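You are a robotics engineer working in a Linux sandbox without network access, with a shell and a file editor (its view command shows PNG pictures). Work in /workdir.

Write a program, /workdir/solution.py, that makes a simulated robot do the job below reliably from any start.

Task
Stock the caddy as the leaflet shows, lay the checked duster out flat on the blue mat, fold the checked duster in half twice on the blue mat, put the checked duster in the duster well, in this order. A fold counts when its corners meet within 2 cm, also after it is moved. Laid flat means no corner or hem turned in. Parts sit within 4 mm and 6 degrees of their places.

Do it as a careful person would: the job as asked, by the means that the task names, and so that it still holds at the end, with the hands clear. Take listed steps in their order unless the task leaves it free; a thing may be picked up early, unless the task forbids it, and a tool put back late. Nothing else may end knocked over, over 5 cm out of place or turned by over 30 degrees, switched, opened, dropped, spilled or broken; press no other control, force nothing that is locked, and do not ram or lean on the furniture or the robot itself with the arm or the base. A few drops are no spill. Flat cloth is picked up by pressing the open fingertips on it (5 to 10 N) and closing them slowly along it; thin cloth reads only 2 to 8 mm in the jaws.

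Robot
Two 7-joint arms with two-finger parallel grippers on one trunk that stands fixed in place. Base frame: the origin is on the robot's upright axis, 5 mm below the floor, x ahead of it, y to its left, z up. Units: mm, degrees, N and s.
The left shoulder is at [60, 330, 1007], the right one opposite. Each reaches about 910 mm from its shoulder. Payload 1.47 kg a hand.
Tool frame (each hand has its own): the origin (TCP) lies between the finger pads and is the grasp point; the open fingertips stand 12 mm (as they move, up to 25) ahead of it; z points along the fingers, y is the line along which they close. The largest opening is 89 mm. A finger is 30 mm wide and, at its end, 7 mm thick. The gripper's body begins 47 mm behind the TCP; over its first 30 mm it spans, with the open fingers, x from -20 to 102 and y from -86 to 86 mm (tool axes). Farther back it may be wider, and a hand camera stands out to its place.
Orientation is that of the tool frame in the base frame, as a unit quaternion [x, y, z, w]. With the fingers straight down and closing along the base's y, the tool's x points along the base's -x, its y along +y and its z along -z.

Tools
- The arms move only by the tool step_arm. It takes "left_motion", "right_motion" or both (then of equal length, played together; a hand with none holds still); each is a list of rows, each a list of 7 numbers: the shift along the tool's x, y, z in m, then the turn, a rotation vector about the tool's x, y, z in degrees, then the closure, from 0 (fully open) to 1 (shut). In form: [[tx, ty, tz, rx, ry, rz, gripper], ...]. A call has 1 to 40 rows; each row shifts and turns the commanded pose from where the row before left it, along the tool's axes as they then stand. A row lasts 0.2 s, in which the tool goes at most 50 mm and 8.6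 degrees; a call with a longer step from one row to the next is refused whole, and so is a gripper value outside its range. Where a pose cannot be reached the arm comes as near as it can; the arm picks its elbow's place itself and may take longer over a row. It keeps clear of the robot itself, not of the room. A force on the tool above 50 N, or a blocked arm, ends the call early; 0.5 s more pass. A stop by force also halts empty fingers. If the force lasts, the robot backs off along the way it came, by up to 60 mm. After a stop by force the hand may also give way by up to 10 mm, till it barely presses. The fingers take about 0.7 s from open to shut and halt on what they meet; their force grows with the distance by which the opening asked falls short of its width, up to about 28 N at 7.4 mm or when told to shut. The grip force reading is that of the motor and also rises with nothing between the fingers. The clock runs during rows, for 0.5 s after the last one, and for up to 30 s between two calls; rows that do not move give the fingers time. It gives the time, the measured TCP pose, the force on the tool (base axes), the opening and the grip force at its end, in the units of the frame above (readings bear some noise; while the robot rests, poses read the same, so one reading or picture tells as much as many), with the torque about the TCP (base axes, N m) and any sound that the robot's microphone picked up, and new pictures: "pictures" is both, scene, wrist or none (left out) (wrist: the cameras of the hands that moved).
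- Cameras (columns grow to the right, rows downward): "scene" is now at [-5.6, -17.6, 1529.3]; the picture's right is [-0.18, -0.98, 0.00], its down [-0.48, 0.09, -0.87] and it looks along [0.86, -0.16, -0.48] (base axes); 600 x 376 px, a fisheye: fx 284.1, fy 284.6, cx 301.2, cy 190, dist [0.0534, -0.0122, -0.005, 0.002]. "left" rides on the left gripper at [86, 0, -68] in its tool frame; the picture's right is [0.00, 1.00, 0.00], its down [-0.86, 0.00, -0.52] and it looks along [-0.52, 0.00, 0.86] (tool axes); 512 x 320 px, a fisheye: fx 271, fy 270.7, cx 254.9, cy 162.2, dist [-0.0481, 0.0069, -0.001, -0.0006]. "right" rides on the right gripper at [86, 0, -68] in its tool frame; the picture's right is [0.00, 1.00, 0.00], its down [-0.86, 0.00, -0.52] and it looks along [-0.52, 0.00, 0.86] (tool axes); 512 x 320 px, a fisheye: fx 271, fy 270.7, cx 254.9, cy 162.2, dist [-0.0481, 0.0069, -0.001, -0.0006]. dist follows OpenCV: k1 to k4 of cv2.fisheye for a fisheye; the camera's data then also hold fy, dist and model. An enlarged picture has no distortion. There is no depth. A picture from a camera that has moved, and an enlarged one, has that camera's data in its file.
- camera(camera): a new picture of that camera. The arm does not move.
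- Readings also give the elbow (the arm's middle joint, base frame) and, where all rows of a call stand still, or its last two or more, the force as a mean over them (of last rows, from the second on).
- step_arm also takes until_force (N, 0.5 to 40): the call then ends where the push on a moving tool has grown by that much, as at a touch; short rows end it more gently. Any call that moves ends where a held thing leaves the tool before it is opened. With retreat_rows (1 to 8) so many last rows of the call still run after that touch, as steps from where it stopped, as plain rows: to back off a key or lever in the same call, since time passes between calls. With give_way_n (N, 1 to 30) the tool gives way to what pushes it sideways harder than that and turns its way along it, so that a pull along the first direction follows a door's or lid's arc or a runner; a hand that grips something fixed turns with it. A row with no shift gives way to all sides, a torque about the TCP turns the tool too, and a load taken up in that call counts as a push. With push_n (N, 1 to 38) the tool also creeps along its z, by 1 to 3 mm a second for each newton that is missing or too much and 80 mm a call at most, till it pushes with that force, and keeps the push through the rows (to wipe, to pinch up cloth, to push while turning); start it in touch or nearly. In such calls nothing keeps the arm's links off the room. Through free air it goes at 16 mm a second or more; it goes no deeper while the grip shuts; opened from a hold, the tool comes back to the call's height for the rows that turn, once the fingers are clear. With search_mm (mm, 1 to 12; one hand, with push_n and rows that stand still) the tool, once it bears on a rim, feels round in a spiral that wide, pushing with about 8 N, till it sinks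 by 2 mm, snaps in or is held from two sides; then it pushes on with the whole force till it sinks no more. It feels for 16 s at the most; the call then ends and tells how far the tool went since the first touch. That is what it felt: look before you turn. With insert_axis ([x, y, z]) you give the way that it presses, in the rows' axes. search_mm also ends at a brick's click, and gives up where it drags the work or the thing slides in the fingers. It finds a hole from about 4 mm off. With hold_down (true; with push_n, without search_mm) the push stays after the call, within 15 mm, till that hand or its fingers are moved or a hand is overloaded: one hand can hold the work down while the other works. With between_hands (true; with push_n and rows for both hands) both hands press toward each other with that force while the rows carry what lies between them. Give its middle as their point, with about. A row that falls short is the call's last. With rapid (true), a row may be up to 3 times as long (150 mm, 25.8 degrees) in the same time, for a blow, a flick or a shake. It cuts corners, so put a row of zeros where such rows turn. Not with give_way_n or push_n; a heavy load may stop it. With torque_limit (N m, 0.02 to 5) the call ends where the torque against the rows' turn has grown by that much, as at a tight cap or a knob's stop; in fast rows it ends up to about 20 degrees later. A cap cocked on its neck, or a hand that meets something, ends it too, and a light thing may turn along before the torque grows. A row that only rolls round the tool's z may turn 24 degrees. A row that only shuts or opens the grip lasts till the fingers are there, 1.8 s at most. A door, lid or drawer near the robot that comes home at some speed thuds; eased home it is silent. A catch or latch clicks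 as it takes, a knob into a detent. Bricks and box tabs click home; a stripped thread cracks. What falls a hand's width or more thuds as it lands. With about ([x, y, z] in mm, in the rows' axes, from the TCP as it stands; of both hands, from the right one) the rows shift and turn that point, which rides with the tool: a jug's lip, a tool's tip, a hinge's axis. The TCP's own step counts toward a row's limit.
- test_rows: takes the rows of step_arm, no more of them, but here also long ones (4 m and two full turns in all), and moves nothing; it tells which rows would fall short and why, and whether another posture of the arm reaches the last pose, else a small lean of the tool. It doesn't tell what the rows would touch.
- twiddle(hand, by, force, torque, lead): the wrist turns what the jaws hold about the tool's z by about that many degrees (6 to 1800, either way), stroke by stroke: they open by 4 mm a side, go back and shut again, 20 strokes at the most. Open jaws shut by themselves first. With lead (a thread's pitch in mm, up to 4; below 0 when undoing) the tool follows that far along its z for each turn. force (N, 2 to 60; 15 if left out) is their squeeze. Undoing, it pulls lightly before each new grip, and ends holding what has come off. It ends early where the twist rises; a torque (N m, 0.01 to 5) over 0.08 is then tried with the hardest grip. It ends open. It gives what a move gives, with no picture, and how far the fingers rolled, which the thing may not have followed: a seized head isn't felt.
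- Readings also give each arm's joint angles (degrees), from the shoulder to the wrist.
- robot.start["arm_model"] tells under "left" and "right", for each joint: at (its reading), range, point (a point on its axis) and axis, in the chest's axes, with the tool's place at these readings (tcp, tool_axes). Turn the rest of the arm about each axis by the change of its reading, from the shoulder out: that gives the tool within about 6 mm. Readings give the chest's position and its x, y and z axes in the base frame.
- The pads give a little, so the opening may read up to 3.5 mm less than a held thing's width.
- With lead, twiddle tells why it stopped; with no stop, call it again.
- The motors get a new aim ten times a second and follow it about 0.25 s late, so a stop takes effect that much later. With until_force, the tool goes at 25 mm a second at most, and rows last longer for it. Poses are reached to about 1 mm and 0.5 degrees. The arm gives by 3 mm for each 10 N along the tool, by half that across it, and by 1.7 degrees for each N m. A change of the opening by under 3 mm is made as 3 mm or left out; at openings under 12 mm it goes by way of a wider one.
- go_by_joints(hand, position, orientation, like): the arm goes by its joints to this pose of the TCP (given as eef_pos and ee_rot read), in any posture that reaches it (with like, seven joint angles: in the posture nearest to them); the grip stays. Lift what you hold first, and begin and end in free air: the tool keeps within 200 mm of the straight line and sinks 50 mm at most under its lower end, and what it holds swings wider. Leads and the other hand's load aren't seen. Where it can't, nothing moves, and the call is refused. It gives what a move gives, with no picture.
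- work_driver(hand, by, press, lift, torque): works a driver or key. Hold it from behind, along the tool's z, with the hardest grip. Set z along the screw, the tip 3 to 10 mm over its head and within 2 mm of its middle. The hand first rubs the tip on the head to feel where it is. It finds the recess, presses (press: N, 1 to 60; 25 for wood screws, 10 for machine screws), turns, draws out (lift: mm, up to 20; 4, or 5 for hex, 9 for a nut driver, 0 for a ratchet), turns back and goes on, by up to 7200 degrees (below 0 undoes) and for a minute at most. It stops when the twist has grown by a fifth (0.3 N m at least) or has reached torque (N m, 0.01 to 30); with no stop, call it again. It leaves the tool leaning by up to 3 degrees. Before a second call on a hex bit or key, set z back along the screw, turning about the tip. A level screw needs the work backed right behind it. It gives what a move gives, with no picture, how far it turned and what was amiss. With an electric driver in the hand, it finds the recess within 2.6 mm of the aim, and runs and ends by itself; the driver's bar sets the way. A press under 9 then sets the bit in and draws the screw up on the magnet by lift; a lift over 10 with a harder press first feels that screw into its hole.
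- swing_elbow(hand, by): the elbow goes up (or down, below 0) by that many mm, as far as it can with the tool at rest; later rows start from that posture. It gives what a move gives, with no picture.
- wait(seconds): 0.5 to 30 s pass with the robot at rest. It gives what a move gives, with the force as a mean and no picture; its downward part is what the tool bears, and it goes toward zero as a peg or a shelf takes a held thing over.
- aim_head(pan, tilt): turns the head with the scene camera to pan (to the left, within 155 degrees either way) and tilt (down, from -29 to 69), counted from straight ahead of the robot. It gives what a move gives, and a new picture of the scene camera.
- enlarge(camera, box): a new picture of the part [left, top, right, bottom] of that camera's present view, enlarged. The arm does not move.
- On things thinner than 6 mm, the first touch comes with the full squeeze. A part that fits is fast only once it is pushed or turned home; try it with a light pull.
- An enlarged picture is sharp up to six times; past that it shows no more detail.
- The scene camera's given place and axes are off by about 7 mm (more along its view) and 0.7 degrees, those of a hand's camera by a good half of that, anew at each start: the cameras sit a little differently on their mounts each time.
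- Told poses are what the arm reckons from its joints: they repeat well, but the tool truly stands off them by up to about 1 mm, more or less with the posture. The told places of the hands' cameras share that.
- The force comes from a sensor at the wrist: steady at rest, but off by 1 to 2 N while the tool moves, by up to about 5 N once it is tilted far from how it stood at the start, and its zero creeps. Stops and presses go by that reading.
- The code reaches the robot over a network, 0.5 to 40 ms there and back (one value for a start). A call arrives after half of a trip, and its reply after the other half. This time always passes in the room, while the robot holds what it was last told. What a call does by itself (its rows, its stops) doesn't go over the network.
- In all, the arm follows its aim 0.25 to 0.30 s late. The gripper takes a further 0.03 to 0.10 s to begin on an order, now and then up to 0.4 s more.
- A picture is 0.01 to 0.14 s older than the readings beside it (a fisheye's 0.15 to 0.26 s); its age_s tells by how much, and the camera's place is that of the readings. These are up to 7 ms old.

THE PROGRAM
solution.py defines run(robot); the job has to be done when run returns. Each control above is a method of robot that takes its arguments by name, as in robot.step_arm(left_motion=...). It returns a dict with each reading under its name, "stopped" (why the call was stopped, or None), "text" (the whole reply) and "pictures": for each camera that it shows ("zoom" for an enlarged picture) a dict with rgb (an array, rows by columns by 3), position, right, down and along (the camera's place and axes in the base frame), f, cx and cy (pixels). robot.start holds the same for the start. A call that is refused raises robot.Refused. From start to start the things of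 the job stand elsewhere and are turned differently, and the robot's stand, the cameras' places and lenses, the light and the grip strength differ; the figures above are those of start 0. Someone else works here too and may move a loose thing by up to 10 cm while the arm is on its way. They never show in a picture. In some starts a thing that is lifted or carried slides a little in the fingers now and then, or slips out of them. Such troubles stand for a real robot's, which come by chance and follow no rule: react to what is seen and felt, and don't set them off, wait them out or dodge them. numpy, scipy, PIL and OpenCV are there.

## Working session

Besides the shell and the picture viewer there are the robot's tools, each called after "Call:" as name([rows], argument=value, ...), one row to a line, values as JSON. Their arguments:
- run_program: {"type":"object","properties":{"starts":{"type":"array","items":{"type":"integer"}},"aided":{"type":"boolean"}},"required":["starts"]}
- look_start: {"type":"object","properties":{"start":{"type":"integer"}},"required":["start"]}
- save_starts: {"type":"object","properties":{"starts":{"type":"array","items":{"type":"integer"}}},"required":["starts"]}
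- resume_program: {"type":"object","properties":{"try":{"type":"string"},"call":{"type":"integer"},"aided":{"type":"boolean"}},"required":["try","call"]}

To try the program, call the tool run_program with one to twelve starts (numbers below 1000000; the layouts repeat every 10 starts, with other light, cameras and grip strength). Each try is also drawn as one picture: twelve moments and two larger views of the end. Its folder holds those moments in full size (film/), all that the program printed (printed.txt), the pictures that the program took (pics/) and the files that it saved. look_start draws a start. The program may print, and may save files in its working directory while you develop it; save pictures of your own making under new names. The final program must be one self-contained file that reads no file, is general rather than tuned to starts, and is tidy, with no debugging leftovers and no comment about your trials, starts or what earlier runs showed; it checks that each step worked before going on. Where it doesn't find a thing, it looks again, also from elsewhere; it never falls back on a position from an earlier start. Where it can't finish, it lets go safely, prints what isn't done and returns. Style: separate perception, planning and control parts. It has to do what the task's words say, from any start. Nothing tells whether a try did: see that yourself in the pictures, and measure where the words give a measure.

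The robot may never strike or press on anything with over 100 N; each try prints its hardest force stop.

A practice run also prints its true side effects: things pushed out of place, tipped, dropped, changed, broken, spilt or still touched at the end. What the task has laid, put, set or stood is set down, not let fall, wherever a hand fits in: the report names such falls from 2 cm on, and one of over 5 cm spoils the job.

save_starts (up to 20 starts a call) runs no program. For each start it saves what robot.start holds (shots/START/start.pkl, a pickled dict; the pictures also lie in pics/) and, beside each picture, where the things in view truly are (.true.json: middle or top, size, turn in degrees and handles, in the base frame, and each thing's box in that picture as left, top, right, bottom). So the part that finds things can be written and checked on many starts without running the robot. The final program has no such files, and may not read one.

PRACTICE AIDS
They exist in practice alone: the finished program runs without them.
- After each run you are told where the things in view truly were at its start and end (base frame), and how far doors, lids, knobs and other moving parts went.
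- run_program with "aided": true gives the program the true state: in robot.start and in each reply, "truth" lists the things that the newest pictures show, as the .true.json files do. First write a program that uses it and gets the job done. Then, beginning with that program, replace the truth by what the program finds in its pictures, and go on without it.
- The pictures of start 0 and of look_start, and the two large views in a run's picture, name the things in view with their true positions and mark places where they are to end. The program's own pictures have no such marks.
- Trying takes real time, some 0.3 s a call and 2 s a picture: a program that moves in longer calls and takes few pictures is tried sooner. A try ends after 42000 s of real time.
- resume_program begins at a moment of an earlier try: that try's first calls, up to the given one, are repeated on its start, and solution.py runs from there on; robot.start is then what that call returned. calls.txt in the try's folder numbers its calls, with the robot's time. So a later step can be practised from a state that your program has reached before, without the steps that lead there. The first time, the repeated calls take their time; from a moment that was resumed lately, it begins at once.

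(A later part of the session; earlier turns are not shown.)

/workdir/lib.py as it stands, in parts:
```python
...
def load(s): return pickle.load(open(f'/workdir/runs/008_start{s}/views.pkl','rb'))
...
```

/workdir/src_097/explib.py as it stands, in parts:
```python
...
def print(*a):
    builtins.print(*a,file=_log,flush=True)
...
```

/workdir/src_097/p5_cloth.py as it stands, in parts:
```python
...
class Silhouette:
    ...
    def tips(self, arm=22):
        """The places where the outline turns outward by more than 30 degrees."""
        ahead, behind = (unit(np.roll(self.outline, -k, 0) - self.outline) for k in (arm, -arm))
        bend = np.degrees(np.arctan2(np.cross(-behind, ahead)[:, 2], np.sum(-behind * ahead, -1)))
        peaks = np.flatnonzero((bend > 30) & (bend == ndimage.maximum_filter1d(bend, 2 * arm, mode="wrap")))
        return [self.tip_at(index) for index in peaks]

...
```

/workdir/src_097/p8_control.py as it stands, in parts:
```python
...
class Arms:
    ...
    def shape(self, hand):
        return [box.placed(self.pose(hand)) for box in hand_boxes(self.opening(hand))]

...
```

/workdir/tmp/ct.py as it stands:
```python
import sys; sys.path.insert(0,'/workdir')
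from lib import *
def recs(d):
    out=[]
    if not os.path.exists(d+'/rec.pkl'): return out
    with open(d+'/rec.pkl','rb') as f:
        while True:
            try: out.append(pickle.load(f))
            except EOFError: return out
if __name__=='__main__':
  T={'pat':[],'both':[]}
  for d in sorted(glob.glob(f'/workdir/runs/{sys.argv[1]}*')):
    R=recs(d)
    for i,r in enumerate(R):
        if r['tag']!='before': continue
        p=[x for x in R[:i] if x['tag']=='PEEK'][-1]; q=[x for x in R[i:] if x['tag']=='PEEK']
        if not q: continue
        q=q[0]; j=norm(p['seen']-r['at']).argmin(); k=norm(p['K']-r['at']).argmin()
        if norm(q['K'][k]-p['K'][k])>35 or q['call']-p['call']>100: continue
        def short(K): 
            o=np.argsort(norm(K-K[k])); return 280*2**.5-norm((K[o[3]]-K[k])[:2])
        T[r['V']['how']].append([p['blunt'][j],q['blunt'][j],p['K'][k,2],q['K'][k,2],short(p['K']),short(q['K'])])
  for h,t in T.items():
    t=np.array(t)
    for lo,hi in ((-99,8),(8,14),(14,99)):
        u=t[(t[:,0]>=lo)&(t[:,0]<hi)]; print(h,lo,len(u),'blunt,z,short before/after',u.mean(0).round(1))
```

```bash
cd /workdir && cat src/p5_cloth.py src/p75_clothplan.py
```

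```text
# ======================================================================================
# Perception: the duster
# ======================================================================================

@dataclass
class Tip:
    """A pointed place of the duster's outline, and the direction into the cloth.

    bluntness is how much is missing of a square point; trueness is how well the checks there suit a corner.
    """
    p: np.ndarray
    inward: np.ndarray
    bluntness: float = 0.0
    trueness: float = 1.0


class Silhouette:
    """The duster as a view shows it on a level plane, drawn with one pixel per mm.

    It is looked for within half (x, y) of the frame's origin, where nothing else has so much warmth of colour.
    What has less than least_light of its brightness is the floor. Of several patches the largest counts, or else
    the one that is nearest to near.
    """

    def __init__(self, view, frame, half, least_warmth=0.25, least_light=0.0, near=None):
        self.view, self.frame, self.half = view, frame, np.asarray(half, float)
        self.rgb = view.plan(view.rgb, frame.shifted(2 * UP), self.half, 1.0)
        red, green, blue = cv2.split(cv2.GaussianBlur(self.rgb, (0, 0), 0.9))
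        warmth = (red - blue - 3) / (red + blue + 1)
        warm = (warmth > least_warmth) & (red > 0.8 * green)
        warm &= red >= least_light * np.percentile(red[warm], 95) if warm.any() else False
        warm = cv2.morphologyEx(warm.astype(np.uint8), cv2.MORPH_OPEN, np.ones((3, 3), np.uint8))
        warm = cv2.morphologyEx(warm, cv2.MORPH_CLOSE, cv2.getStructuringElement(cv2.MORPH_ELLIPSE, (9, 9)))
        contours = cv2.findContours(warm, cv2.RETR_EXTERNAL, cv2.CHAIN_APPROX_NONE)[0]
        merit = cv2.contourArea if near is None else lambda c: cv2.pointPolygonTest(c, self.pixels_at(near).tolist(), True)
        contour = max((c for c in contours if cv2.contourArea(c) > 80), key=merit, default=np.zeros((1, 1, 2), np.int32))
        self.share = cv2.contourArea(contour) / DUSTER_SIZE ** 2
        self.mask = cv2.drawContours(np.zeros_like(warm), [contour], -1, 1, -1)
        self.warmth = float(np.median(warmth[self.mask > 0]))
        self.outline = self.points_at(even_loop(contour[:, 0].astype(float)))
        self.middle = self.outline.mean(0)
        self.weave = weave_directions(green / (red + 1), self.mask)
        self.checks = red_lines(green / (red + 1), self.mask)

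    def points_at(self, pixels):
        return self.frame(np.insert(pixels[..., ::-1] - self.half, 2, 0, axis=-1))

    def pixels_at(self, points):
        return (self.frame.local(points)[..., :2] + self.half)[..., ::-1]

    def tip_at(self, index):
        ahead, behind = (self.outline[(index + s * np.arange(20, 45)) % len(self.outline)].mean(0) for s in (1, -1))
        point = self.outline[index]
        return Tip(point, unit(np.cross(UP, unit(ahead - point) - unit(behind - point))),
                   trueness=self.corner_likeness(point, heading(ahead - point), heading(behind - point)))

    def corner_likeness(self, point, first, second):
        """How well the red lines match those of a corner whose hems leave point with about these headings."""
        grid = np.array(list(itertools.product(np.arange(5, 76, 2.5), repeat=2)))
        weights = np.exp(-norm(grid / 78) ** 2)
        weights /= weights.sum()

        def standardised(values):
            values = values - (values @ weights)[..., None]
            return values / np.sqrt(values ** 2 @ weights + 1e-4)[..., None]

        ideal = standardised(np.exp(-(wrap(grid - CHECK_MARGIN, CHECK_PITCH) / 5.6) ** 2).max(1))
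        grids = grid + np.array(list(itertools.product(range(-8, 9, 4), repeat=2)))[:, None]
        hems = [[toward(first + a), toward(second + b)] for a, b in itertools.product((-10, 0, 10), repeat=2)]
        seen = sample(self.checks, self.pixels_at(point + grids @ np.array(hems)[:, None]))
        return float((standardised(seen) * ideal @ weights).max())

    def tips(self, arm=22):
        """The places where the outline turns outward by more than 30 degrees."""
        ahead, behind = (unit(np.roll(self.outline, -k, 0) - self.outline) for k in (arm, -arm))
        bend = np.degrees(np.arctan2(np.cross(-behind, ahead)[:, 2], np.sum(-behind * ahead, -1)))
        peaks = np.flatnonzero((bend > 30) & (bend == ndimage.maximum_filter1d(bend, 2 * arm, mode="wrap")))
        return [self.tip_at(index) for index in peaks]

    def extreme(self, way):
        return self.tip_at((self.outline @ way).argmax())

    def inner_points(self):
        """Points well within the outline, the innermost first."""
        depths = cv2.distanceTransform(self.mask, cv2.DIST_L2, 3)[::12, ::12]
        return self.points_at(12.0 * np.argwhere(depths > 12)[np.argsort(-depths[depths > 12]), ::-1])

    def refind(self, tip, reach):
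        """The tip as this view shows it: the outline's outermost point near there, or None."""
        offset = self.outline - tip.p
        outward = -offset @ tip.inward - 0.3 * np.abs(offset @ np.cross(UP, tip.inward))
        best = np.where(norm(offset) < reach + 5, outward, -np.inf).argmax()
        if norm(offset[best]) >= reach:
            return None
        depths = np.arange(25, 50, 2.0)
        across = self.outline[best] + depths[:, None, None] * tip.inward + np.outer(range(-90, 91), np.cross(UP, tip.inward))
        widths = sample(self.mask.astype(np.float32), self.pixels_at(across)).sum(1)
        return Tip(self.outline[best], tip.inward, float(np.median(widths / 2 - depths)))

    def corners(self):
        """The corners of the four-sided figure that fits the outline: near right, far right, far left, near left."""
        points = self.frame.local(self.outline)[:, :2].astype(np.float32)
        quad = cv2.boxPoints(cv2.minAreaRect(points))
        quad = quad[::-1] if cv2.contourArea(quad, oriented=True) < 0 else quad
        for _ in range(3):
            lines = [fit_side(points, a, b) for a, b in zip(quad, np.roll(quad, -1, 0))]
            crossings = np.cross(np.roll(lines, 1, 0), lines)
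            if np.abs(crossings[:, 2]).min() > 0.5:
                quad = crossings[:, :2] / crossings[:, 2:]
        quad = self.frame(np.insert(np.roll(quad, -quad.sum(1).argmin(), 0), 2, 0, axis=1))
        return [Tip(q, unit(unit(a - q) + unit(b - q))) for q, a, b in zip(quad, np.roll(quad, 1, 0), np.roll(quad, -1, 0))]

    def sides(self):
        """The lengths of the right, far, left and near side."""
        quad = np.array([corner.p for corner in self.corners])
        return norm(np.roll(quad, -1, 0) - quad)

    def gaps(self, points):
        """How far points lie from the outline."""
        return norm(np.asarray(points)[:, None] - self.outline[::2]).min(1)

    def raggedness(self):
        """The greatest distance from the sides of the four-sided figure to the outline."""
        quad = np.array([corner.p for corner in self.corners])
        return float(self.gaps(np.linspace(quad, np.roll(quad, -1, 0), 30)[3:-3].reshape(-1, 3)).max())

    def lies_open(self):
        """A hem that is turned in shortens two sides, or leaves a bay in the outline."""
        return self.share > 0.95 and self.sides().min() > DUSTER_SIZE - 12 and self.raggedness() < 12

    def has_layers(self, layers):
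        """Whether the outline is that of the duster, neatly laid in so many layers."""
        return 0.9 < self.share * layers < 1.24 and self.raggedness() < 18

    def hem_likeness(self, a, b):
        """How well the stretch between two tips passes for a whole hem: from corner to corner along the checks."""
        length, line = norm(b.p - a.p), np.linspace(a.p, b.p, 60)
        inward = unit(np.cross(UP, b.p - a.p))
        inward *= np.sign(inward @ (self.middle - a.p))
        weave = sample(self.weave, self.pixels_at(line[:, None] + np.arange(8, 50, 2)[:, None] * inward)).reshape(-1, 2)
        aligned = weave.sum(0) @ toward(4 * (heading(b.p - a.p) - self.frame.yaw))[:2] / (norm(weave).sum() + 1e-9)
        depths = (self.outline - a.p) @ inward
        jutting = np.ptp(self.outline[depths < 60] @ unit(b.p - a.p)) - length - depths.min()
        return (2 * (a.trueness + b.trueness) + 1.2 * aligned - jutting / 70
                + min(length, DUSTER_SIZE) / 150 - max(length - DUSTER_SIZE - 15, 0) / 16)


def even_loop(pixels):
    """A closed contour, smoothed and spaced by one pixel; it runs anticlockwise as seen from above."""
    smooth = ndimage.gaussian_filter1d(pixels, 1.5, axis=0, mode="wrap")
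    if cv2.contourArea(smooth.astype(np.float32), oriented=True) > 0:
        smooth = smooth[::-1]
    closed = np.vstack([smooth, smooth[:1]])
    along = np.r_[0, np.cumsum(norm(np.diff(closed, axis=0)))]
    return np.stack([np.interp(np.arange(max(along[-1], 1)), along, values) for values in closed.T], -1)


def fit_side(points, a, b):
    """The line (in homogeneous form) through the points along the middle of the stretch from a to b."""
    way = unit(b - a)
    along, across = (points - a) @ way / max(norm(b - a), 1), (points - a) @ [-way[1], way[0]]
    near = points[(np.abs(along - 0.5) < 0.36) & (np.abs(across) < 45)]
    dx, dy, x, y = cv2.fitLine(near, cv2.DIST_HUBER, 0, 0.01, 0.01).ravel() if len(near) > 10 else (*way, *a)
    return vec(-dy, dx, x * dy - y * dx)


def weave_directions(greenness, mask):
    """For each pixel a vector at four times the heading of the red lines there, as long as they are strong."""
    slope = ndimage.gaussian_filter(greenness, 1.5, order=(1, 0)) + 1j * ndimage.gaussian_filter(greenness, 1.5, order=(0, 1))
    fourfold = slope ** 4 / (np.abs(slope) ** 2 + 1e-12) * cv2.erode(mask, np.ones((11, 11), np.uint8))
    return np.dstack([fourfold.real, fourfold.imag]).astype(np.float32)


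def red_lines(greenness, mask):
    """For each pixel of the cloth how red it is, from 0 on the yellow ground to 1 on the lines."""
    inside = cv2.erode(mask, np.ones((5, 5), np.uint8)) > 0
    red, yellow = np.percentile(greenness[inside] if inside.any() else greenness, [4, 60])
    redness = np.clip((yellow - greenness) / (yellow - red + 1e-6), 0, 1) * inside
    return cv2.GaussianBlur(redness.astype(np.float32), (0, 0), 2.5)


def cloth_pattern(view, frame, half):
    """The duster's shape and checks round the origin of frame, whatever the light."""
    red, green, blue = cv2.split(cv2.GaussianBlur(view.plan(view.rgb, frame.shifted(2 * UP), (half, half), 1.0), (0, 0), 1.2))
    return np.dstack([np.clip((red - blue) / (red + blue + 1), 0, 0.4), 2 * np.clip(1 - green / (red + 1), 0, 0.4)])


def follow_corner(corner, before, after, shift, reach=30):
    """Where a corner has got to between two views, having moved by about shift."""
    frame = Pose(corner.p + 14 * corner.inward)
    likeness = cv2.matchTemplate(cloth_pattern(after, frame.shifted(shift), 26 + reach), cloth_pattern(before, frame, 26),
                                 cv2.TM_CCOEFF_NORMED)
    log("follow", likeness.max())  # DEV
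    if likeness.max() < 0.85:
        raise Trouble("a corner of the duster was lost from sight")
    return corner.p + shift + [*np.subtract(np.unravel_index(likeness.argmax(), likeness.shape), reach), 0]


def leaflet_foot(view, mat):
    """How far back (x in its frame) the mat is free of the leaflet."""
    white = view.plan(view.likeness("white"), mat, MAT_SIZE / 2 - [0, 6], 1.0) > 0.5
    covered = ndimage.binary_opening(white, np.ones((5, 15))).any(1)
    return min([x for x in np.flatnonzero(covered) - MAT_SIZE[0] / 2 if x > 120], default=MAT_SIZE[0] / 2)


# ======================================================================================
# Planning: holding the duster
# ======================================================================================

PINCH_HOVER, PINCH_OVERHANG, RELEASE_OPENING, SMOOTHING_SPAN, PATTING_RUN = 70, 9, 16, 50, 28
DOUBLED_CLOTH, LAYER = 1.25, 1.1


@dataclass
class Pinch(Option):
    """A way to pinch the cloth: the fingers close along way and meet at point, while the hand moves by shift."""
    point: np.ndarray
    way: np.ndarray
    opening: float
    shift: np.ndarray
    tip: Tip = None

    @property
    def yaw(self):
        return tool_coordinates(self.hand, self.pose)[3]

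    @property
    def tilt(self):
        return float(np.degrees(np.arcsin(self.pose.R[2, 0])))

    def yaw_for(self, way, point):
        """The yaw that turns the pinch this way at point, as far as the wrist rolls with ease."""
        ahead = azimuth(self.hand, point)
        return ahead + np.clip(wrap(self.yaw + heading(way) - heading(self.way) - ahead), -120, 120)

    def aimed_at(self, tip, deeper):
        """The same pinch for a tip that lies a little elsewhere, gathering so much more."""
        move = tip.p - self.tip.p + deeper * self.way
        return Pinch(self.hand, self.pose.shifted(move), self.cost, self.point + move, self.way, self.opening + deeper,
                     self.shift + deeper / 2 * self.way, tip)

    def leaned(self, lean):
        """The same pinch with the fingers pointing a little toward lean, which raises the finger on that side."""
        return replace(self, pose=Pose(self.point, leaning(lean)) * self.pose.shifted(-self.point))

    def strain(self, way, point):
        """How hard it is on the wrist to turn the pinch this way at point."""
        roll = abs(wrap(self.yaw + heading(way) - heading(self.way) - azimuth(self.hand, point)))
        return 0.1 * roll + 0.6 * max(roll - 120, 0)


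def pinch_options(hand, point, way, opening, relief, shift=np.zeros(3), least_tilt=-16):
    """The poses in which both fingertips stand on the mat for this pinch."""
    options = []
    for yaw, tilt in itertools.product(heading(way) + vec(-90, 90), range(least_tilt, 53, 4)):
        R = tool_pose(point, yaw, tilt * toward(yaw)).R
        pose = Pose(point - R @ [-13 * np.clip(R[2, 0] / 0.17, -1, 1), 0, fingertip_lead(0)], R)
        opened = pose.shifted(-shift + (fingertip_lead(opening) - fingertip_lead(0)) * -R[:, 2])
        if reachable(hand, pose) and reachable(hand, opened) and relief.under_hand(opened, opening) > -4:
            options.append(Pinch(hand, pose, abs(tilt) + 0.1 * abs(wrist_roll(hand, pose)), point, way, opening, shift))
    return options


def tip_options(hand, tip, depth, relief, goal=None):
    """The ways to gather so much cloth at a tip against the inner finger. goal tells where the tip will go."""
    options, opening = [], depth + PINCH_OVERHANG
    for skew in range(-45, 46, 15):
        way = turn_z(skew) @ tip.inward
        for pinch in pinch_options(hand, tip.p + 7 * tip.inward + (depth - 7) * way, way, opening, relief, opening / 2 * way):
            pinch.tip = tip
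            pinch.cost += skew ** 2 / 40 + (pinch.strain(goal.inward, goal.p) if goal else 0)
            options.append(pinch)
    return options


def smoothing_options(hand, start, outward, relief):
    """The ways to set the shut fingers down at start and to open them, so that one holds and one strokes outward."""
    options = []
    for skew in range(-30, 31, 15):
        shift = SMOOTHING_SPAN / 2 * turn_z(skew) @ outward
        options += [Pinch(hand, p.pose, p.cost + skew ** 2 / 30, p.point, p.way, 0, shift + 1.5 * UP).leaned(3.5 * p.way)
                    for p in pinch_options(hand, start + shift, unit(shift), SMOOTHING_SPAN, relief)]
    return options


def patting_options(hand, tip, relief):
    """The ways to press the shut fingertips on a tip, after they have pushed it outward."""
    return [Pinch(hand, p.pose, p.cost + skew ** 2 / 30, p.point, p.way, 0, -PATTING_RUN * tip.inward)
            for skew in range(-45, 46, 15)
            for p in pinch_options(hand, tip.p, turn_z(skew) @ tip.inward, 0, relief)]


def holding_options(pinch, relief, before, point, yaw, slant=(0, 0), weights=(1, 1)):
    """The tool poses that hold the pinched cloth at point, with no part of the fingertips below it.

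    slant holds the leans, along and across the pads, that suit the cloth best, and weights how much each matters.
    before is the hand's last pose.
    """
    held, options = pinch.pose.local(pinch.point), []
    fingers = np.vstack([box.corners() for box in hand_boxes(RELEASE_OPENING) if box.kind == "finger"])
    for change in itertools.product(range(-54, 67, 6), range(-60, 61, 6)):
        tilt, roll = np.add(slant, change)
        R = turn_z(yaw) @ leaning([0, roll]) @ leaning([tilt, 0]) @ FINGERS_DOWN
        pose = Pose(at_height(point - R @ held, point[2] - (fingers @ R[2]).min()), R)
        if reachable(pinch.hand, pose) and relief.under_hand(pose, RELEASE_OPENING) > 0:
            swing = np.degrees(norm(R[:, 2] - before.R[:, 2]))
            options.append(Option(pinch.hand, pose, norm(np.multiply(change, weights)) ** 2 + 0.5 * swing ** 2))
    return options


def plan_route(pinches, stations, relief):
    """Tool paths that take the pinched cloth through stations: for each hand a list of (point, yaw[, slant])."""
    paths = {hand: [pinch.pose] for hand, pinch in pinches.items()}
    for step in zip(*(stations[hand] for hand in pinches)):
        chosen = choose([holding_options(pinch, relief, paths[hand][-1], *station)
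                         for (hand, pinch), station in zip(pinches.items(), step)])
        for hand, option in chosen.items():
            paths[hand].append(option.pose)
    return {hand: path[1:] for hand, path in paths.items()}


def displacement(start, goal, spin):
    """The motion that takes start to goal and turns things about it by spin."""
    return Pose(goal, turn_z(spin)) * Pose(-start)


def shoving_options(hand, point, way, opening, motions, relief):
    """The ways to stand the open fingers on the cloth from which the hand can follow all the motions."""
    options = []
    for press in pinch_options(hand, point, way, opening, relief):
        poses = [motion * press.pose for motion in motions]
        rolls = np.unwrap([wrist_roll(hand, pose) for pose in (press.pose, *poses)], period=360)
        if np.abs(rolls).max() < 140 and all(reachable(hand, pose) for pose in poses):
            options.append(press)
    return options


def plan_fetching(points, relief):
    """Pinch and path for the left hand to take the cloth at one of these points and to trail it onto the mat."""
    for point in points:
        point = point - relief.clearance(point[None]) * UP
        options = [pinch for way in range(0, 180, 45) for pinch in pinch_options("left", point, toward(way), 40, relief)]
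        if options:
            pinches = choose([options])
            line = [point + 360 * UP, *(relief.mat([-60, y, z]) for y, z in ((130, 370), (100, 200), (10, 20)))]
            return pinches, plan_route(pinches, {"left": [(p, pinches["left"].yaw) for p in line]}, relief)
    raise Trouble("the duster was not found")


def probing_pose(hand, corner, depths):
    """The tool pose in which the shut fingertips reach just so far into a corner, along each of its two sides."""
    sides = [turn_z(angle) @ corner.inward for angle in (-45, 45)]
    rolls = [wrap(heading(side) - azimuth(hand, corner.p), 180) for side in sides]
    widths = (15, 7) if abs(rolls[0]) < abs(rolls[1]) else (7, 15)
    place = corner.p + np.subtract(depths, widths) @ sides + fingertip_lead(0) * UP
    return tool_pose(place, azimuth(hand, corner.p) + min(rolls, key=abs))


def peek_pose(hand, point):
    """A tool pose that puts the hand's camera straight above point."""
    yaw = azimuth(hand, point)
    for tilt in range(20, 60, 4):
        R = tool_pose(point, yaw, tilt * toward(yaw)).R
        pose = Pose(point + 210 * UP - R @ CAMERA_PLACE, R)
        if spare_reach(hand, pose) >= 0:
            break
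    return pose


def fold_misfit(corners):
    """How far apart corners that lie like this would end up after a perfect first fold."""
    line = unit(corners[2] + corners[3] - corners[0] - corners[1])
    return max(abs((corners[1] - corners[0]) @ line), abs((corners[2] - corners[3]) @ line))


# A hem that juts out over the table's front edge is taken by its faces, from the sides. Places are in the mat's frame.
OVERHANGS, SCOOP_DEPTHS = {1: 15, 2: 18, 4: 22}, {1: 28, 2: 32, 4: 36}
SCOOP_X, SCOOP_OPENING = TABLE_EDGE - 19, 85
OUTWARD = {"left": 1, "right": -1}
# Stations of the lower fingertips: how far ahead, outward and up, and by how much the hem has been turned over.
SCOOPING = ((-32, 5, 70, 0), (-32, 5, -40, 0), (-1, 5, -40, 0))
RAISING = ((0, 5, -30, 0), (0, 5, -18, 0), (0, 5, 0, 0))
PULLING = ((-5, -1, 25, 10), (-75, -1, 70, 35))
WITHDRAWING = ((0, 44, 42, 180), (-20, 60, 110, 160), (-40, 80, 220, 100))
# The share of the way from there to the free corners, the height and the turn.
TURNING_OVER = ((0.26, 115, 65), (0.5, 145, 95), (0.74, 100, 130), (0.93, 50, 160), (0.985, 28, 172), (1, 16, 180))
# How far the free corners follow the pull, and how far they creep as the upper half comes down.
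PULLED, CREEP = vec(-98, 0, 0), vec(3, 0, 0)
# Where the held corners pass in the caddy's frame, and the heading in which the cloth trails there.
STOWING_TRAIL = (((-190, -225, 45), -70), ((-122, -120, 52), -100), ((-62, -50, 48), -120), ((5, 12, 28), -130), ((48, 52, 5), -135))


def side_pose(hand, relief, tip, roll, opening=0):
    """A tool pose that points inward with the lower fingertip at tip. As it rolls, the camera passes underneath.

    It stands steeper or higher where something is in the way. It points a little ahead where it is below the
    table's edge, and where the arm is too short.
    """
    side, mat = OUTWARD[hand], relief.mat
    for rise, lean, ahead in itertools.product((0, 6, 12), range(56, 44, -2), range(0, 25, 2)):
        way = mat.yaw - side * (90 - ahead - np.interp(tip[2], (-30, -18), (10, 0)))
        R = tool_pose(mat.p, way + side * (90 + roll), lean * toward(way)).R
        pose = Pose(mat(tip + rise * UP) - R @ [0, -np.sign(R[2, 1]) * opening / 2, fingertip_lead(opening)], R)
        if spare_reach(hand, pose) > 5 and (tip[0] < TABLE_EDGE or relief.under_hand(pose, opening) > 0):
            return pose
    raise Trouble(f"the {hand} hand cannot get to the hem")


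def side_paths(relief, places, stations, opening=0):
    """For each hand its poses at these stations, counted from its place."""
    return {hand: [side_pose(hand, relief, place + vec(x, OUTWARD[hand] * y, z), roll, opening) for x, y, z, roll in stations]
            for hand, place in places.items()}


def best_fold(held, free, weights):
    """The half turn about a crease that brings the held corners nearest to the free ones."""
    middle = np.average((held + free) / 2, 0, weights)
    folds = [Pose(middle, turn(180 * toward(way))) * Pose(-middle) for way in np.arange(75, 105, 0.2)]
    return min(folds, key=lambda fold: norm(fold(held) - free) ** 2 @ weights)


def plan_turning_over(relief, grips, places):
    """The paths on which the hands go from the end of the pull to their places, with the hem just slack."""
    paths = {}
    for hand, place in places.items():
        start = grips[hand] + [PULLING[-1][0], 0, 0]
        paths[hand] = [side_pose(hand, relief, start + share * (place - start) + [0, -OUTWARD[hand], z], roll)
                       for share, z, roll in TURNING_OVER]
    return paths


def plan_stowing(pose, caddy, relief):
    """The left hand's path from pose: it leads the held corners to the well, and across it."""
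    hold = Pinch("left", pose, 0, pose(fingertip_lead(0) * UP), pose.R[:, 1], 0, np.zeros(3))
    stations = [(caddy(point), caddy.yaw + way + 45, (0, -25), (1.5, 1)) for point, way in STOWING_TRAIL]
    return plan_route({"left": hold}, {"left": stations}, relief)
```

```bash
cd /workdir && cat src/dev.py build.sh mk.sh res.sh exp/f4.py lib.py pick.py; cat tmp/pk2.py; ls tmp/*.py | head -100
```

```text
# ---------------- DEV ONLY ----------------
import pickle, builtins, time, traceback, os
np.set_printoptions(precision=1, suppress=True, linewidth=200)
DEV = dict(truth={}, time=0.0, calls=0, n=0, log=None, all=[])
def _f(a):
    if isinstance(a, (float, np.floating)): return f"{a:.2f}"
    if isinstance(a, Pose): return f"<{a.p} yaw {a.yaw:.1f} z {a.R[:,2].round(2).tolist()}>"
    if isinstance(a, (list, tuple)): return "[" + " ".join(_f(x) for x in a) + "]"
    if isinstance(a, dict): return "{" + " ".join(f"{k}:{_f(x)}" for k, x in a.items()) + "}"
    return str(a)
def log(*a):
    if DEV["log"] is None: return builtins.print(*map(_f, a)) if DEV.get("echo") else None
    builtins.print(f"c{DEV['calls']} t{DEV['time']:.0f}", *map(_f, a), file=DEV["log"], flush=True)
class Spy:
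    def __init__(self, robot):
        self.robot, self.start, self.Refused = robot, robot.start, robot.Refused
        DEV["log"] = open("log.txt", "w"); self.note(robot.start)
    def note(self, r):
        DEV["time"] = r.get("time", DEV["time"])
        if "left_elbow" in r:
            with open("states.pkl", "ab") as f: pickle.dump(dict(call=DEV["calls"], **{k: v for k, v in r.items() if k.startswith(("left_", "right_"))}), f)
        if r.get("pictures") and r.get("truth"):
            DEV["all"] = r["truth"]
            for t in r["truth"]: DEV["truth"][t["name"]] = t
    def __getattr__(self, name):
        def call(**kw):
            r = getattr(self.robot, name)(**kw); DEV["calls"] += 1; self.note(r); return r
        return call
def keep_view(name, picture, view, cams):
    DEV["n"] += 1; view.number = DEV["n"]
    site = DEV.get("site")
    fr = {k: (f.p, f.R) for k, f in (("caddy", site.caddy), ("mat", site.mat)) if f is not None} if site else {}
    pic = dict(picture); pic["rgb"] = cv2.imencode(".png", picture["rgb"])[1]
    pickle.dump(dict(name=name, picture=pic, mount=cams.mounts[name], mounts=cams.mounts, white=cams.whites[name], truth=DEV["all"], call=DEV["calls"], tag=DEV.get("tag"),
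                     hands={h: (cams.arms.pose(h).p, cams.arms.pose(h).R, cams.arms.opening(h)) for h in HANDS}, **fr), open(f"v{DEV['n']:03d}.pkl", "wb"))
def true_frame(name):
    t = DEV["truth"].get(name)
    return t and Pose(t["top"], turn_z(t["yaw"] + 90))
def off_truth(frame, name):
    t = true_frame(name)
    return None if t is None else np.r_[frame.p - t.p, wrap(frame.yaw - t.yaw)]
def true_corners():
    t = DEV["truth"].get("checked duster")
    return None if t is None else np.array(t["own_corners"])
def guarded(main):
    def run(robot):
        try: main(Spy(robot))
        except Exception as e:
            log(traceback.format_exc()); builtins.print("EXC", repr(e)[:200])
    return run
def cloth_truth(mat):
    t = DEV["truth"].get("checked duster")
    return "" if t is None else str(mat.local(true_corners()).round().astype(int).tolist()).replace(" ", "") + f" open {t['lies_open']} top {int(t['top_z'] - mat.p[2])}"
def log_cloth(D, sheet):
    log("LOOK", sheet.view.number, f"share {sheet.share:.2f}", sheet.sides().round().astype(int), f"rag {sheet.raggedness():.0f}", "|", cloth_truth(D.mat))
def log_truth(D, tag):
    if not DEV["truth"]: return
    DEV["tag"] = tag; v = D.site.cameras.look("scene", D.mat.p if norm(D.arms.pose("left").p - D.site.caddy.p) > 150 else D.site.caddy.p, 300)
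    log("  ", tag, v.number, cloth_truth(D.mat))
def spread_of(tag):
    K = true_corners(); d = norm(K[:, None] - K); M = DEV["site"].mat; L = M.local(K)
    if tag == "F1":
        o = np.argsort(L[:, 1]); log("RESULT F1", (L[o[0]] - L[o[1]]).round(), (L[o[2]] - L[o[3]]).round(), round(d[o[0], o[1]]), round(d[o[2], o[3]]))
    else: log("RESULT", tag, round(d.max()), str((L - at_height(L.mean(0), L[:, 2].min())).round().astype(int).tolist()).replace(" ", ""))
def part_error(part, pose, full=False):
    T = [t for t in DEV["all"] if t["name"].split()[-1] == part.name.split()[-1]]
    if pose is None or not T: return "-"
    t = min(T, key=lambda t: norm(pose.p - t["centre"])); tilt = np.degrees(np.arccos(np.clip(pose.R[2, 2], -1, 1)))
    if full: return f"{pose.p - t['centre']} yaw {wrap(pose.yaw - t['yaw'] + 90, 180):.1f} tilt {tilt:.0f}/{t['tilt']}"
    return f"{norm(pose.p - t['centre']):.1f}" + (f"(t{tilt:.0f}/{t['tilt']})" if abs(tilt - t["tilt"]) > 3 else "")
def record(D, tag, what):
    if not DEV["truth"]: return
    rec = dict(tag=tag, call=DEV["calls"], F=DEV.get("F"), V={k: DEV.get(k) for k in ("how", "v1", "v2")})
    if tag in ("pinched", "first"):
        log_truth(D, tag); rec.update(points={h: D.mat.local(p.point) for h, p in what.items()}, tilt={h: p.tilt for h, p in what.items()}, op={h: D.arms.opening(h) for h in what})
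    elif tag in ("FLAT", "PEEK"): rec.update(seen=D.mat.local([c.p for c in what]), blunt=[c.bluntness for c in what], quad=D.mat.local([c.p for c in DEV["quad"].corners]), qn=DEV["quad"].view.number)
    elif what is None: rec.update(at=D.mat.local(DEV["at"]))
    else: rec.update(seen=D.mat.local([c.p for c in what.corners]), share=what.share, rag=what.raggedness(), probes=DEV.get("probes"))
    K = D.mat.local(true_corners()); t = DEV["truth"]["checked duster"]; rec.update(K=K, n=DEV["n"], open=t["lies_open"], top=t["top_z"] - D.mat.p[2])
    d = norm(K[:, None] - K)
    if tag in ("F1", "TURNED", "F2", "READY", "WELL", "PROBED", "WPROBED"): log("RESULT", tag, np.sort(d, 1)[:, 1].max().round() if tag in ("F1", "TURNED") else d.max().round(), cloth_truth(D.mat) if tag == "WELL" else "")
    with open("rec.pkl", "ab") as f: pickle.dump(rec, f)
def joints(D, tag): log("J", tag, [np.round(D.arms.state[f"{h}_joint angles"]).astype(int).tolist() for h in HANDS])
def wrists(D, tag, r=60, hands=HANDS):
    DEV["tag"] = tag; v = [D.site.cameras.look(h, D.arms.pose(h)([0, 0, 25]), r).number for h in hands] if tag in DEV.get("shots", ()) else None
    log("  ", tag, v, cloth_truth(D.mat) if v else "", [D.mat.local(D.arms.pose(h)([0, 0, 25])) for h in HANDS], [D.arms.opening(h) for h in HANDS], [D.arms.force(h) for h in HANDS])
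#!/bin/bash
# build.sh exp/NAME.py -> dev build with that run(); build.sh final -> stripped build
cd /workdir
if [ "$1" = final ]; then cat src/p[0-9]*.py | grep -v '# DEV' > solution.py
else cat src/p[0-9]*.py src/dev.py "$@" > solution.py; fi
python3 -m py_compile solution.py && wc -l solution.py
#!/bin/bash
# mk.sh LIB 'python line(s)': resume build
cd /workdir; cat > exp/g4.py <<F
def main(robot):
    site = resume_site(robot); site.parts = {p: p.seat(site.caddy) for p in PARTS}; D = Duster(site); A = D.arms; M = D.mat
    $2
run = guarded(main)
F
./build.sh tmp/site.py $1 exp/g4.py >/dev/null
#!/bin/bash
for d in /workdir/runs/$1*; do echo -n "${d##*start}: "; grep -E "RESULT|TROUBLE|STOPPED|FLAT|STILL|STOCKED|DONE|Error|CHECK" $d/log.txt | sed -E 's/<run_path>.Trouble: //; s/^c([0-9]+) t[0-9]+ (FLAT|STOCKED|DONE)/\2@\1/; s/^c[0-9]+ t[0-9]+ RESULT ([A-Z0-9]+) ([0-9]+).*/\1=\2/; s/ t[0-9]+ +/ /; s/TURNED/T/; s/READY/R/; s/PROBED/P/; s/TROUBLE/!/; s/STOPPED: stopped in row [0-9]+/STOP/' | cut -c1-56 | tr '\n' ' '; echo; done
def main(robot):
    J = Job(robot); DEV["probe"] = True; DEV["shots"] = ("shut",)
    J.work(); log("DONE"); S = Stocker(J.site); S.take_stock(); log("STILL", [p.name for p in S.missing()])
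    if DEV["time"] < 1000:
        D = Duster.__new__(Duster); D.__dict__ = DEV["D"].__dict__
        D.stow(D.fold_twice(D.spread(-45))); log("DONE")
run = guarded(main)
import glob,pickle,time,sys
for _f in sorted(glob.glob('/workdir/src/p[0-9]*.py'))+['/workdir/src/dev.py']: exec(compile(open(_f).read(),_f,'exec'))
from mont import mont
DEV['echo']=True
np.set_printoptions(precision=2,suppress=True,linewidth=170)
def load(s): return pickle.load(open(f'/workdir/runs/008_start{s}/views.pkl','rb'))
def tr(S,n): return [t for t in S['truth'] if t['name']==n]
def lv(f,n=None):
    """load a kept view: returns View with .d (dict), .caddy, .mat"""
    if n is not None: f=f'/workdir/runs/{f}/v{n:03d}.pkl'
    d=pickle.load(open(f,'rb')); p=d['picture']; p['rgb']=cv2.imdecode(p['rgb'],1)
    v=View(p,d['mount'],d['white'],[b.placed(Pose(a,R)) for a,R,o in d['hands'].values() for b in hand_boxes(o)])
    v.d=d; v.caddy=Pose(*d['caddy']) if 'caddy' in d else None; v.mat=Pose(*d['mat']) if 'mat' in d else None; v.img=p['rgb']; v.file=f
    return v
def draw_rims(v,frame,rims,img=None,col=(255,0,255)):
    img=v.img.copy() if img is None else img
    for r in rims:
        for u in v.project(frame(r.points()[0])): cv2.circle(img,(int(u[0]*8),int(u[1]*8)),8,col,-1,cv2.LINE_AA,3)
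    return img
def grey(a): return np.dstack([np.clip(a*255,0,255).astype(np.uint8)]*3)
def tf(v,name):
    t=[t for t in v.d['truth'] if t['name']==name]
    return Pose(t[0]['top'],turn_z(t[0]['yaw']+90)) if t else None
def tk(v):
    t=[t for t in v.d['truth'] if t['name']=='checked duster']
    return np.array(t[0]['own_corners']) if t else np.zeros((0,3))
def draw_sil(S,K=(),lines=False,tips=None):
    im=grey(.4+S.lines*8) if lines else np.clip(S.rgb*200/max(1,np.percentile(S.rgb,98)),0,255).astype(np.uint8)
    px=lambda p:tuple(int(round(a)) for a in S.pixels_at(p))
    for t in S.tips() if tips is None else tips:
        for d in (t.onward,t.backward): cv2.line(im,px(t.p),px(t.p+30*d),(255,0,255),1,cv2.LINE_AA)
        cv2.putText(im,f'{t.trueness:.2f}',px(t.p-22*t.inward+[4,-16,0]),0,.5,(255,255,255),1)
    for k in K: cv2.circle(im,px(S.view.on_level(S.view.project(k),S.frame.p[2])),5,(0,255,0),1)
    return im[70:520,70:590]
def sil(v): return Silhouette(v, v.mat * Pose([-6, -4, 0]), MAT_SIZE / 2 + [7, 10])
def draw_sil(S,K=()):
    im=np.clip(S.rgb*210/max(1,np.percentile(S.rgb,98)),0,255).astype(np.uint8).copy()
    cv2.polylines(im,[S.pixels_at(S.outline).round().astype(np.int32)],True,(255,0,255),1)
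    for k in K: cv2.circle(im,tuple(S.pixels_at(k).round().astype(int).tolist()),3,(0,255,0),-1)
    return im[::-1,::-1].copy()
def states(run):
    out=[]
    with open(f'/workdir/runs/{run}/states.pkl','rb') as f:
        while True:
            try: out.append(pickle.load(f))
            except EOFError: return out
def bright(im,size=None):
    im=np.clip(im*min(2.5,210/np.percentile(im,98)),0,255).astype(np.uint8)
    return im if size is None else cv2.resize(im,size,interpolation=cv2.INTER_AREA)
def draw_part(v,part,pose,size=150,half=75,poses=()):
    im=bright(v.img).copy(); u=v.project(pose.p); h=half*v.scale_at(pose.p)
    M=np.array([[size/2/h,0,size/2-u[0]*size/2/h],[0,size/2/h,size/2-u[1]*size/2/h]]); im=cv2.warpAffine(im,M,(size,size))
    for P,c in zip((pose,*poses),((0,255,0),(255,0,255))):
        for q in v.project(P(part.contour(P.local(v.pose.p))[0]))@M[:,:2].T+M[:,2]: cv2.circle(im,tuple((q*8).astype(int).tolist()),4,c,-1,cv2.LINE_AA,3)
    return im
"""pick.py size cols run:n,n,n[:crop] ..."""
from lib import *
size,cols=int(sys.argv[1]),int(sys.argv[2]); ims=[]
for a in sys.argv[3:]:
    r,ns=a.split(':')
    for n in ns.split(','):
        if not os.path.exists(f'runs/{r}/v{int(n.rstrip("z")):03d}.pkl'): continue
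        z=n.endswith('z'); v=lv(r,int(n.rstrip('z'))); im=bright(v.img).copy(); K=tk(v)
        for k,c in zip(K,((0,255,0),(255,0,255),(0,255,255),(255,255,255))): cv2.circle(im,tuple(int(a) for a in np.clip(v.project(k),-99,999)),2 if z else 3,c,-1)
        if z:
            t=[t for t in v.d['truth'] if t['name']=='checked duster'][0]; u=v.project(np.array(t['centre'])); h=int(max(np.abs(v.project(np.array(t['corners']))-u).max()*1.25,70)); im=cv2.getRectSubPix(im,(2*h,2*h),tuple(map(float,u)))
        im=cv2.resize(im,(size,size),interpolation=cv2.INTER_AREA); cv2.putText(im,f"{r.split('start')[-1]}:{n} {v.d['tag']}",(2,12),0,.42,(255,0,255),1); ims.append(im)
mont(ims,'/workdir/tmp/a.png',cols)
import sys; sys.path.insert(0,'/workdir/tmp')
from sf import *
D=[]
for d in sorted(glob.glob('/workdir/runs/09[047]*')):
    run=os.path.basename(d); R=recs(d); last=[]
    for fl in R:
        if fl['tag']!='PEEK' or 'quad' not in fl and run[:3]!='090': continue
        v0=lv(run,fl['n']); M=v0.mat; Q=M(fl.get('quad',fl['seen']))
        tips=[Tip(q, unit(unit(a - q) + unit(b - q))) for q, a, b in zip(Q, np.roll(Q, 1, 0), np.roll(Q, -1, 0))]
        for k in range(4):
            i=norm(fl['K']-fl['seen'][k]).argmin(); K=fl['K'][i]
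            if any(norm(K-l)<1 for l in last) or fl['blunt'][k]>20: continue
            last.append(K)
            v=lv(run,fl['n']-3+k); P=Pose(M(fl['seen'][k]),turn_z(heading(tips[k].inward)))
            S=Silhouette(v,P*Pose([35,0,0]),(60,80),least_light=.4,near=P([8,0,0]))
            D.append(dict(run=run,i=i,k=k,K=P.local(M(K)),quad=P.local(Q[k]),hasquad='quad' in fl,blunt=fl['blunt'][k],mask=S.mask,rgb=bright(S.rgb),cam=P.local(v.pose.p)))
pickle.dump(D,open('/workdir/tmp/tips.pkl','wb')); print(len(D))
B=[d for d in D if d['blunt']>8][::4][:60]; ims=[]
for d in B:
    im=cv2.resize(d['rgb'][5:65,50:110],None,fx=2,fy=2); cv2.circle(im,(int(2*(30+d['K'][1])),int(2*(20+d['K'][0]))),2,(0,255,0),-1); cv2.circle(im,(60,40),2,(255,0,255),-1); cv2.putText(im,f"{d['i']} z{d['K'][2]:.0f}",(2,10),0,.4,(255,255,255)); ims.append(im)
mont(ims,'/workdir/tmp/a.png',10)
tmp/aim.py
tmp/aim2.py
tmp/an.py
tmp/an2.py
tmp/an3.py
tmp/an4.py
tmp/an5.py
tmp/c.py
tmp/c1.py
tmp/c2.py
tmp/cc.py
tmp/ct.py
tmp/ct2.py
tmp/d1.py
tmp/drp.py
tmp/ds.py
tmp/e1.py
tmp/ed.py
tmp/edge.py
tmp/fe.py
tmp/fe2.py
tmp/fe3.py
tmp/fe4.py
tmp/fe5.py
tmp/fe6.py
tmp/g.py
tmp/hist.py
tmp/k.py
tmp/k2.py
tmp/k3.py
tmp/kin.py
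tmp/lf.py
tmp/m.py
tmp/m2.py
tmp/m3.py
tmp/o.py
tmp/ov.py
tmp/p.py
tmp/p2.py
tmp/p3.py
tmp/pk.py
tmp/pk2.py
tmp/q.py
tmp/rot.py
tmp/sc.py
tmp/sf.py
tmp/site.py
tmp/sk.py
tmp/st.py
tmp/sub.py
tmp/t.py
tmp/t2.py
tmp/t5.py
tmp/te.py
tmp/trk.py
tmp/v.py
tmp/w.py
tmp/x.py
```

```bash
cd /workdir && cat > tmp/pk3.py <<'E'
import sys; sys.path.insert(0,'/workdir')
from lib import *
D=pickle.load(open('tmp/tips.pkl','rb'))
def feats(d):
    m=d['mask'].astype(float); ys=np.arange(m.shape[1])-80
    w=m.sum(1); c=(m*ys).sum(1)/np.maximum(w,1)
    x=np.arange(m.shape[0])-25
    f=lambda a,lo,hi: np.median(a[(x>=lo)&(x<hi)])
    return dict(b=f(w/2-x,25,50),b1=f(w/2-x,4,10),b2=f(w/2-x,10,20),b3=f(w/2-x,40,60),c=f(c,25,50),c1=f(c,4,10),c2=f(c,10,20),c3=f(c,40,60))
F=[feats(d) for d in D]; K=np.array([d['K'] for d in D]); G={k:np.array([f[k] for f in F]) for k in F[0]}
bl=np.array([d['blunt'] for d in D])
print(D[0]['mask'].shape)
for lo,hi in ((-9,3),(3,6),(6,9),(9,12),(12,15),(15,21)):
    s=(bl>=lo)&(bl<hi); print(lo,hi,s.sum(),K[s].mean(0),K[s].std(0),'c',G['c'][s].std().round(1),'resid y',(K[s,1]-G['c'][s]).std().round(1),(K[s,1]-.7*G['c'][s]).std().round(1),(K[s,1]-G['c2'][s]).std().round(1))
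def fit(y,keys,s,const=True):
    A=np.stack([G[k] for k in keys]+([np.ones(len(y))] if const else []),1)[s]; c=np.linalg.lstsq(A,y[s],rcond=None)[0]; r=y[s]-A@c
    print(keys,c,'rms',r.std().round(2),'raw',np.sqrt((y[s]**2).mean()).round(2))
for s in (bl>-99,bl>6):
    fit(K[:,0],['b'],s); fit(K[:,0],['b','b1','b2'],s); fit(K[:,0],['b','b1','b2','b3'],s)
    fit(K[:,1],['c'],s,0); fit(K[:,1],['c','c1','c2'],s,0); fit(K[:,1],['c','c1','c2','c3'],s,0)
E
python3 tmp/pk3.py; cat tmp/sf.py
```

```text
(121, 161)
-9 3 94 [-0.05  0.81  2.18] [2.56 2.04 2.62] c 3.9 resid y 4.6 3.6 3.5
3 6 67 [-0.52  0.47  3.93] [2.84 2.38 4.27] c 4.3 resid y 4.8 3.8 4.0
6 9 87 [-1.79 -0.2   5.53] [3.62 3.68 5.61] c 4.9 resid y 5.3 4.4 4.0
9 12 80 [-2.49 -0.29  7.66] [3.71 4.61 4.84] c 5.9 resid y 5.1 4.1 4.0
12 15 83 [-2.6  -0.61 11.16] [4.45 5.94 4.5 ] c 7.0 resid y 5.4 4.6 4.1
15 21 95 [-2.12  0.38 11.97] [6.06 5.95 4.6 ] c 6.3 resid y 4.7 4.2 4.8
['b'] [-0.14 -0.32] rms 4.14 raw 4.51
['b', 'b1', 'b2'] [-0.09 -0.25  0.14 -0.12] rms 4.09 raw 4.51
['b', 'b1', 'b2', 'b3'] [ 0.6  -0.25  0.1  -0.66 -0.15] rms 4.03 raw 4.51
['c'] [0.41] rms 3.85 raw 4.46
['c', 'c1', 'c2'] [0.11 0.41 0.18] rms 3.43 raw 4.46
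['c', 'c1', 'c2', 'c3'] [ 0.19  0.4   0.18 -0.07] rms 3.43 raw 4.46
['b'] [-0.01 -2.07] rms 4.63 raw 5.15
['b', 'b1', 'b2'] [-0.03 -0.27  0.22 -1.81] rms 4.56 raw 5.15
['b', 'b1', 'b2', 'b3'] [ 1.05 -0.29  0.18 -1.04 -1.64] rms 4.45 raw 5.15
['c'] [0.5] rms 4.15 raw 5.17
['c', 'c1', 'c2'] [0.12 0.4  0.25] rms 3.61 raw 5.17
['c', 'c1', 'c2', 'c3'] [0.04 0.4  0.26 0.08] rms 3.61 raw 5.17
import sys; sys.path.insert(0,'/workdir/tmp')
from ct import *
def f(a): return str(np.round(a).astype(int).tolist()).replace(' ','').replace('],[',' ').replace('[','').replace(']','')
def folds(run,tag):
  for d in sorted(glob.glob(f'/workdir/runs/{run}*')):
    for r in recs(d):
        if r['tag']!=tag: continue
        F=r['F']; K1=F['K1']; o=np.argsort(K1[:,0]); held,free=o[:2],o[2:]
        if tag=='F1': held=held[np.argsort(-K1[held,1])]; free=free[np.argsort(-K1[free,1])]; s=[0,1]
        else: s=[0,0]
        yield d,r,F,held,free,s
if __name__=='__main__':
 for tag in ('F1','F2'):
  T=[]
  for d,r,F,held,free,s in folds(sys.argv[1],tag):
        G=np.array([F['grips'][h] for h in HANDS]); jaw=(F['held']-G)*[-1,1,1]
        row=[(F['K0'][held]-F['held'][s]),F['K2'][held]-np.array(F['tips2'])[s]-jaw[s],(r['K']-F['K2'])[held],F['K1'][free]-F['pulled'][s],(r['K']-F['K1'])[free],(F['aimed']-F['pulled'])[s],r['K'][held]-r['K'][free]]; T.append(row)
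        if len(sys.argv)<3: print(d[-3:].strip('t'),tag,F['n0'],*F['op'],*[n+' '+f(a if n=='|ERR' else a[:,:2]) for n,a in zip(('peek','|jaw','|rel','|trk','|moved','|aimed','|ERR'),row)])
  if len(T)>2:
    for n,m,s in zip(('peek','jaw','rel','trk','moved','aimed','ERR'),np.median(T,0),1.48*np.median(np.abs(T-np.median(T,0)),0)): print('  ',n,f(m),'+-',f(s),end=';')
    print()
```

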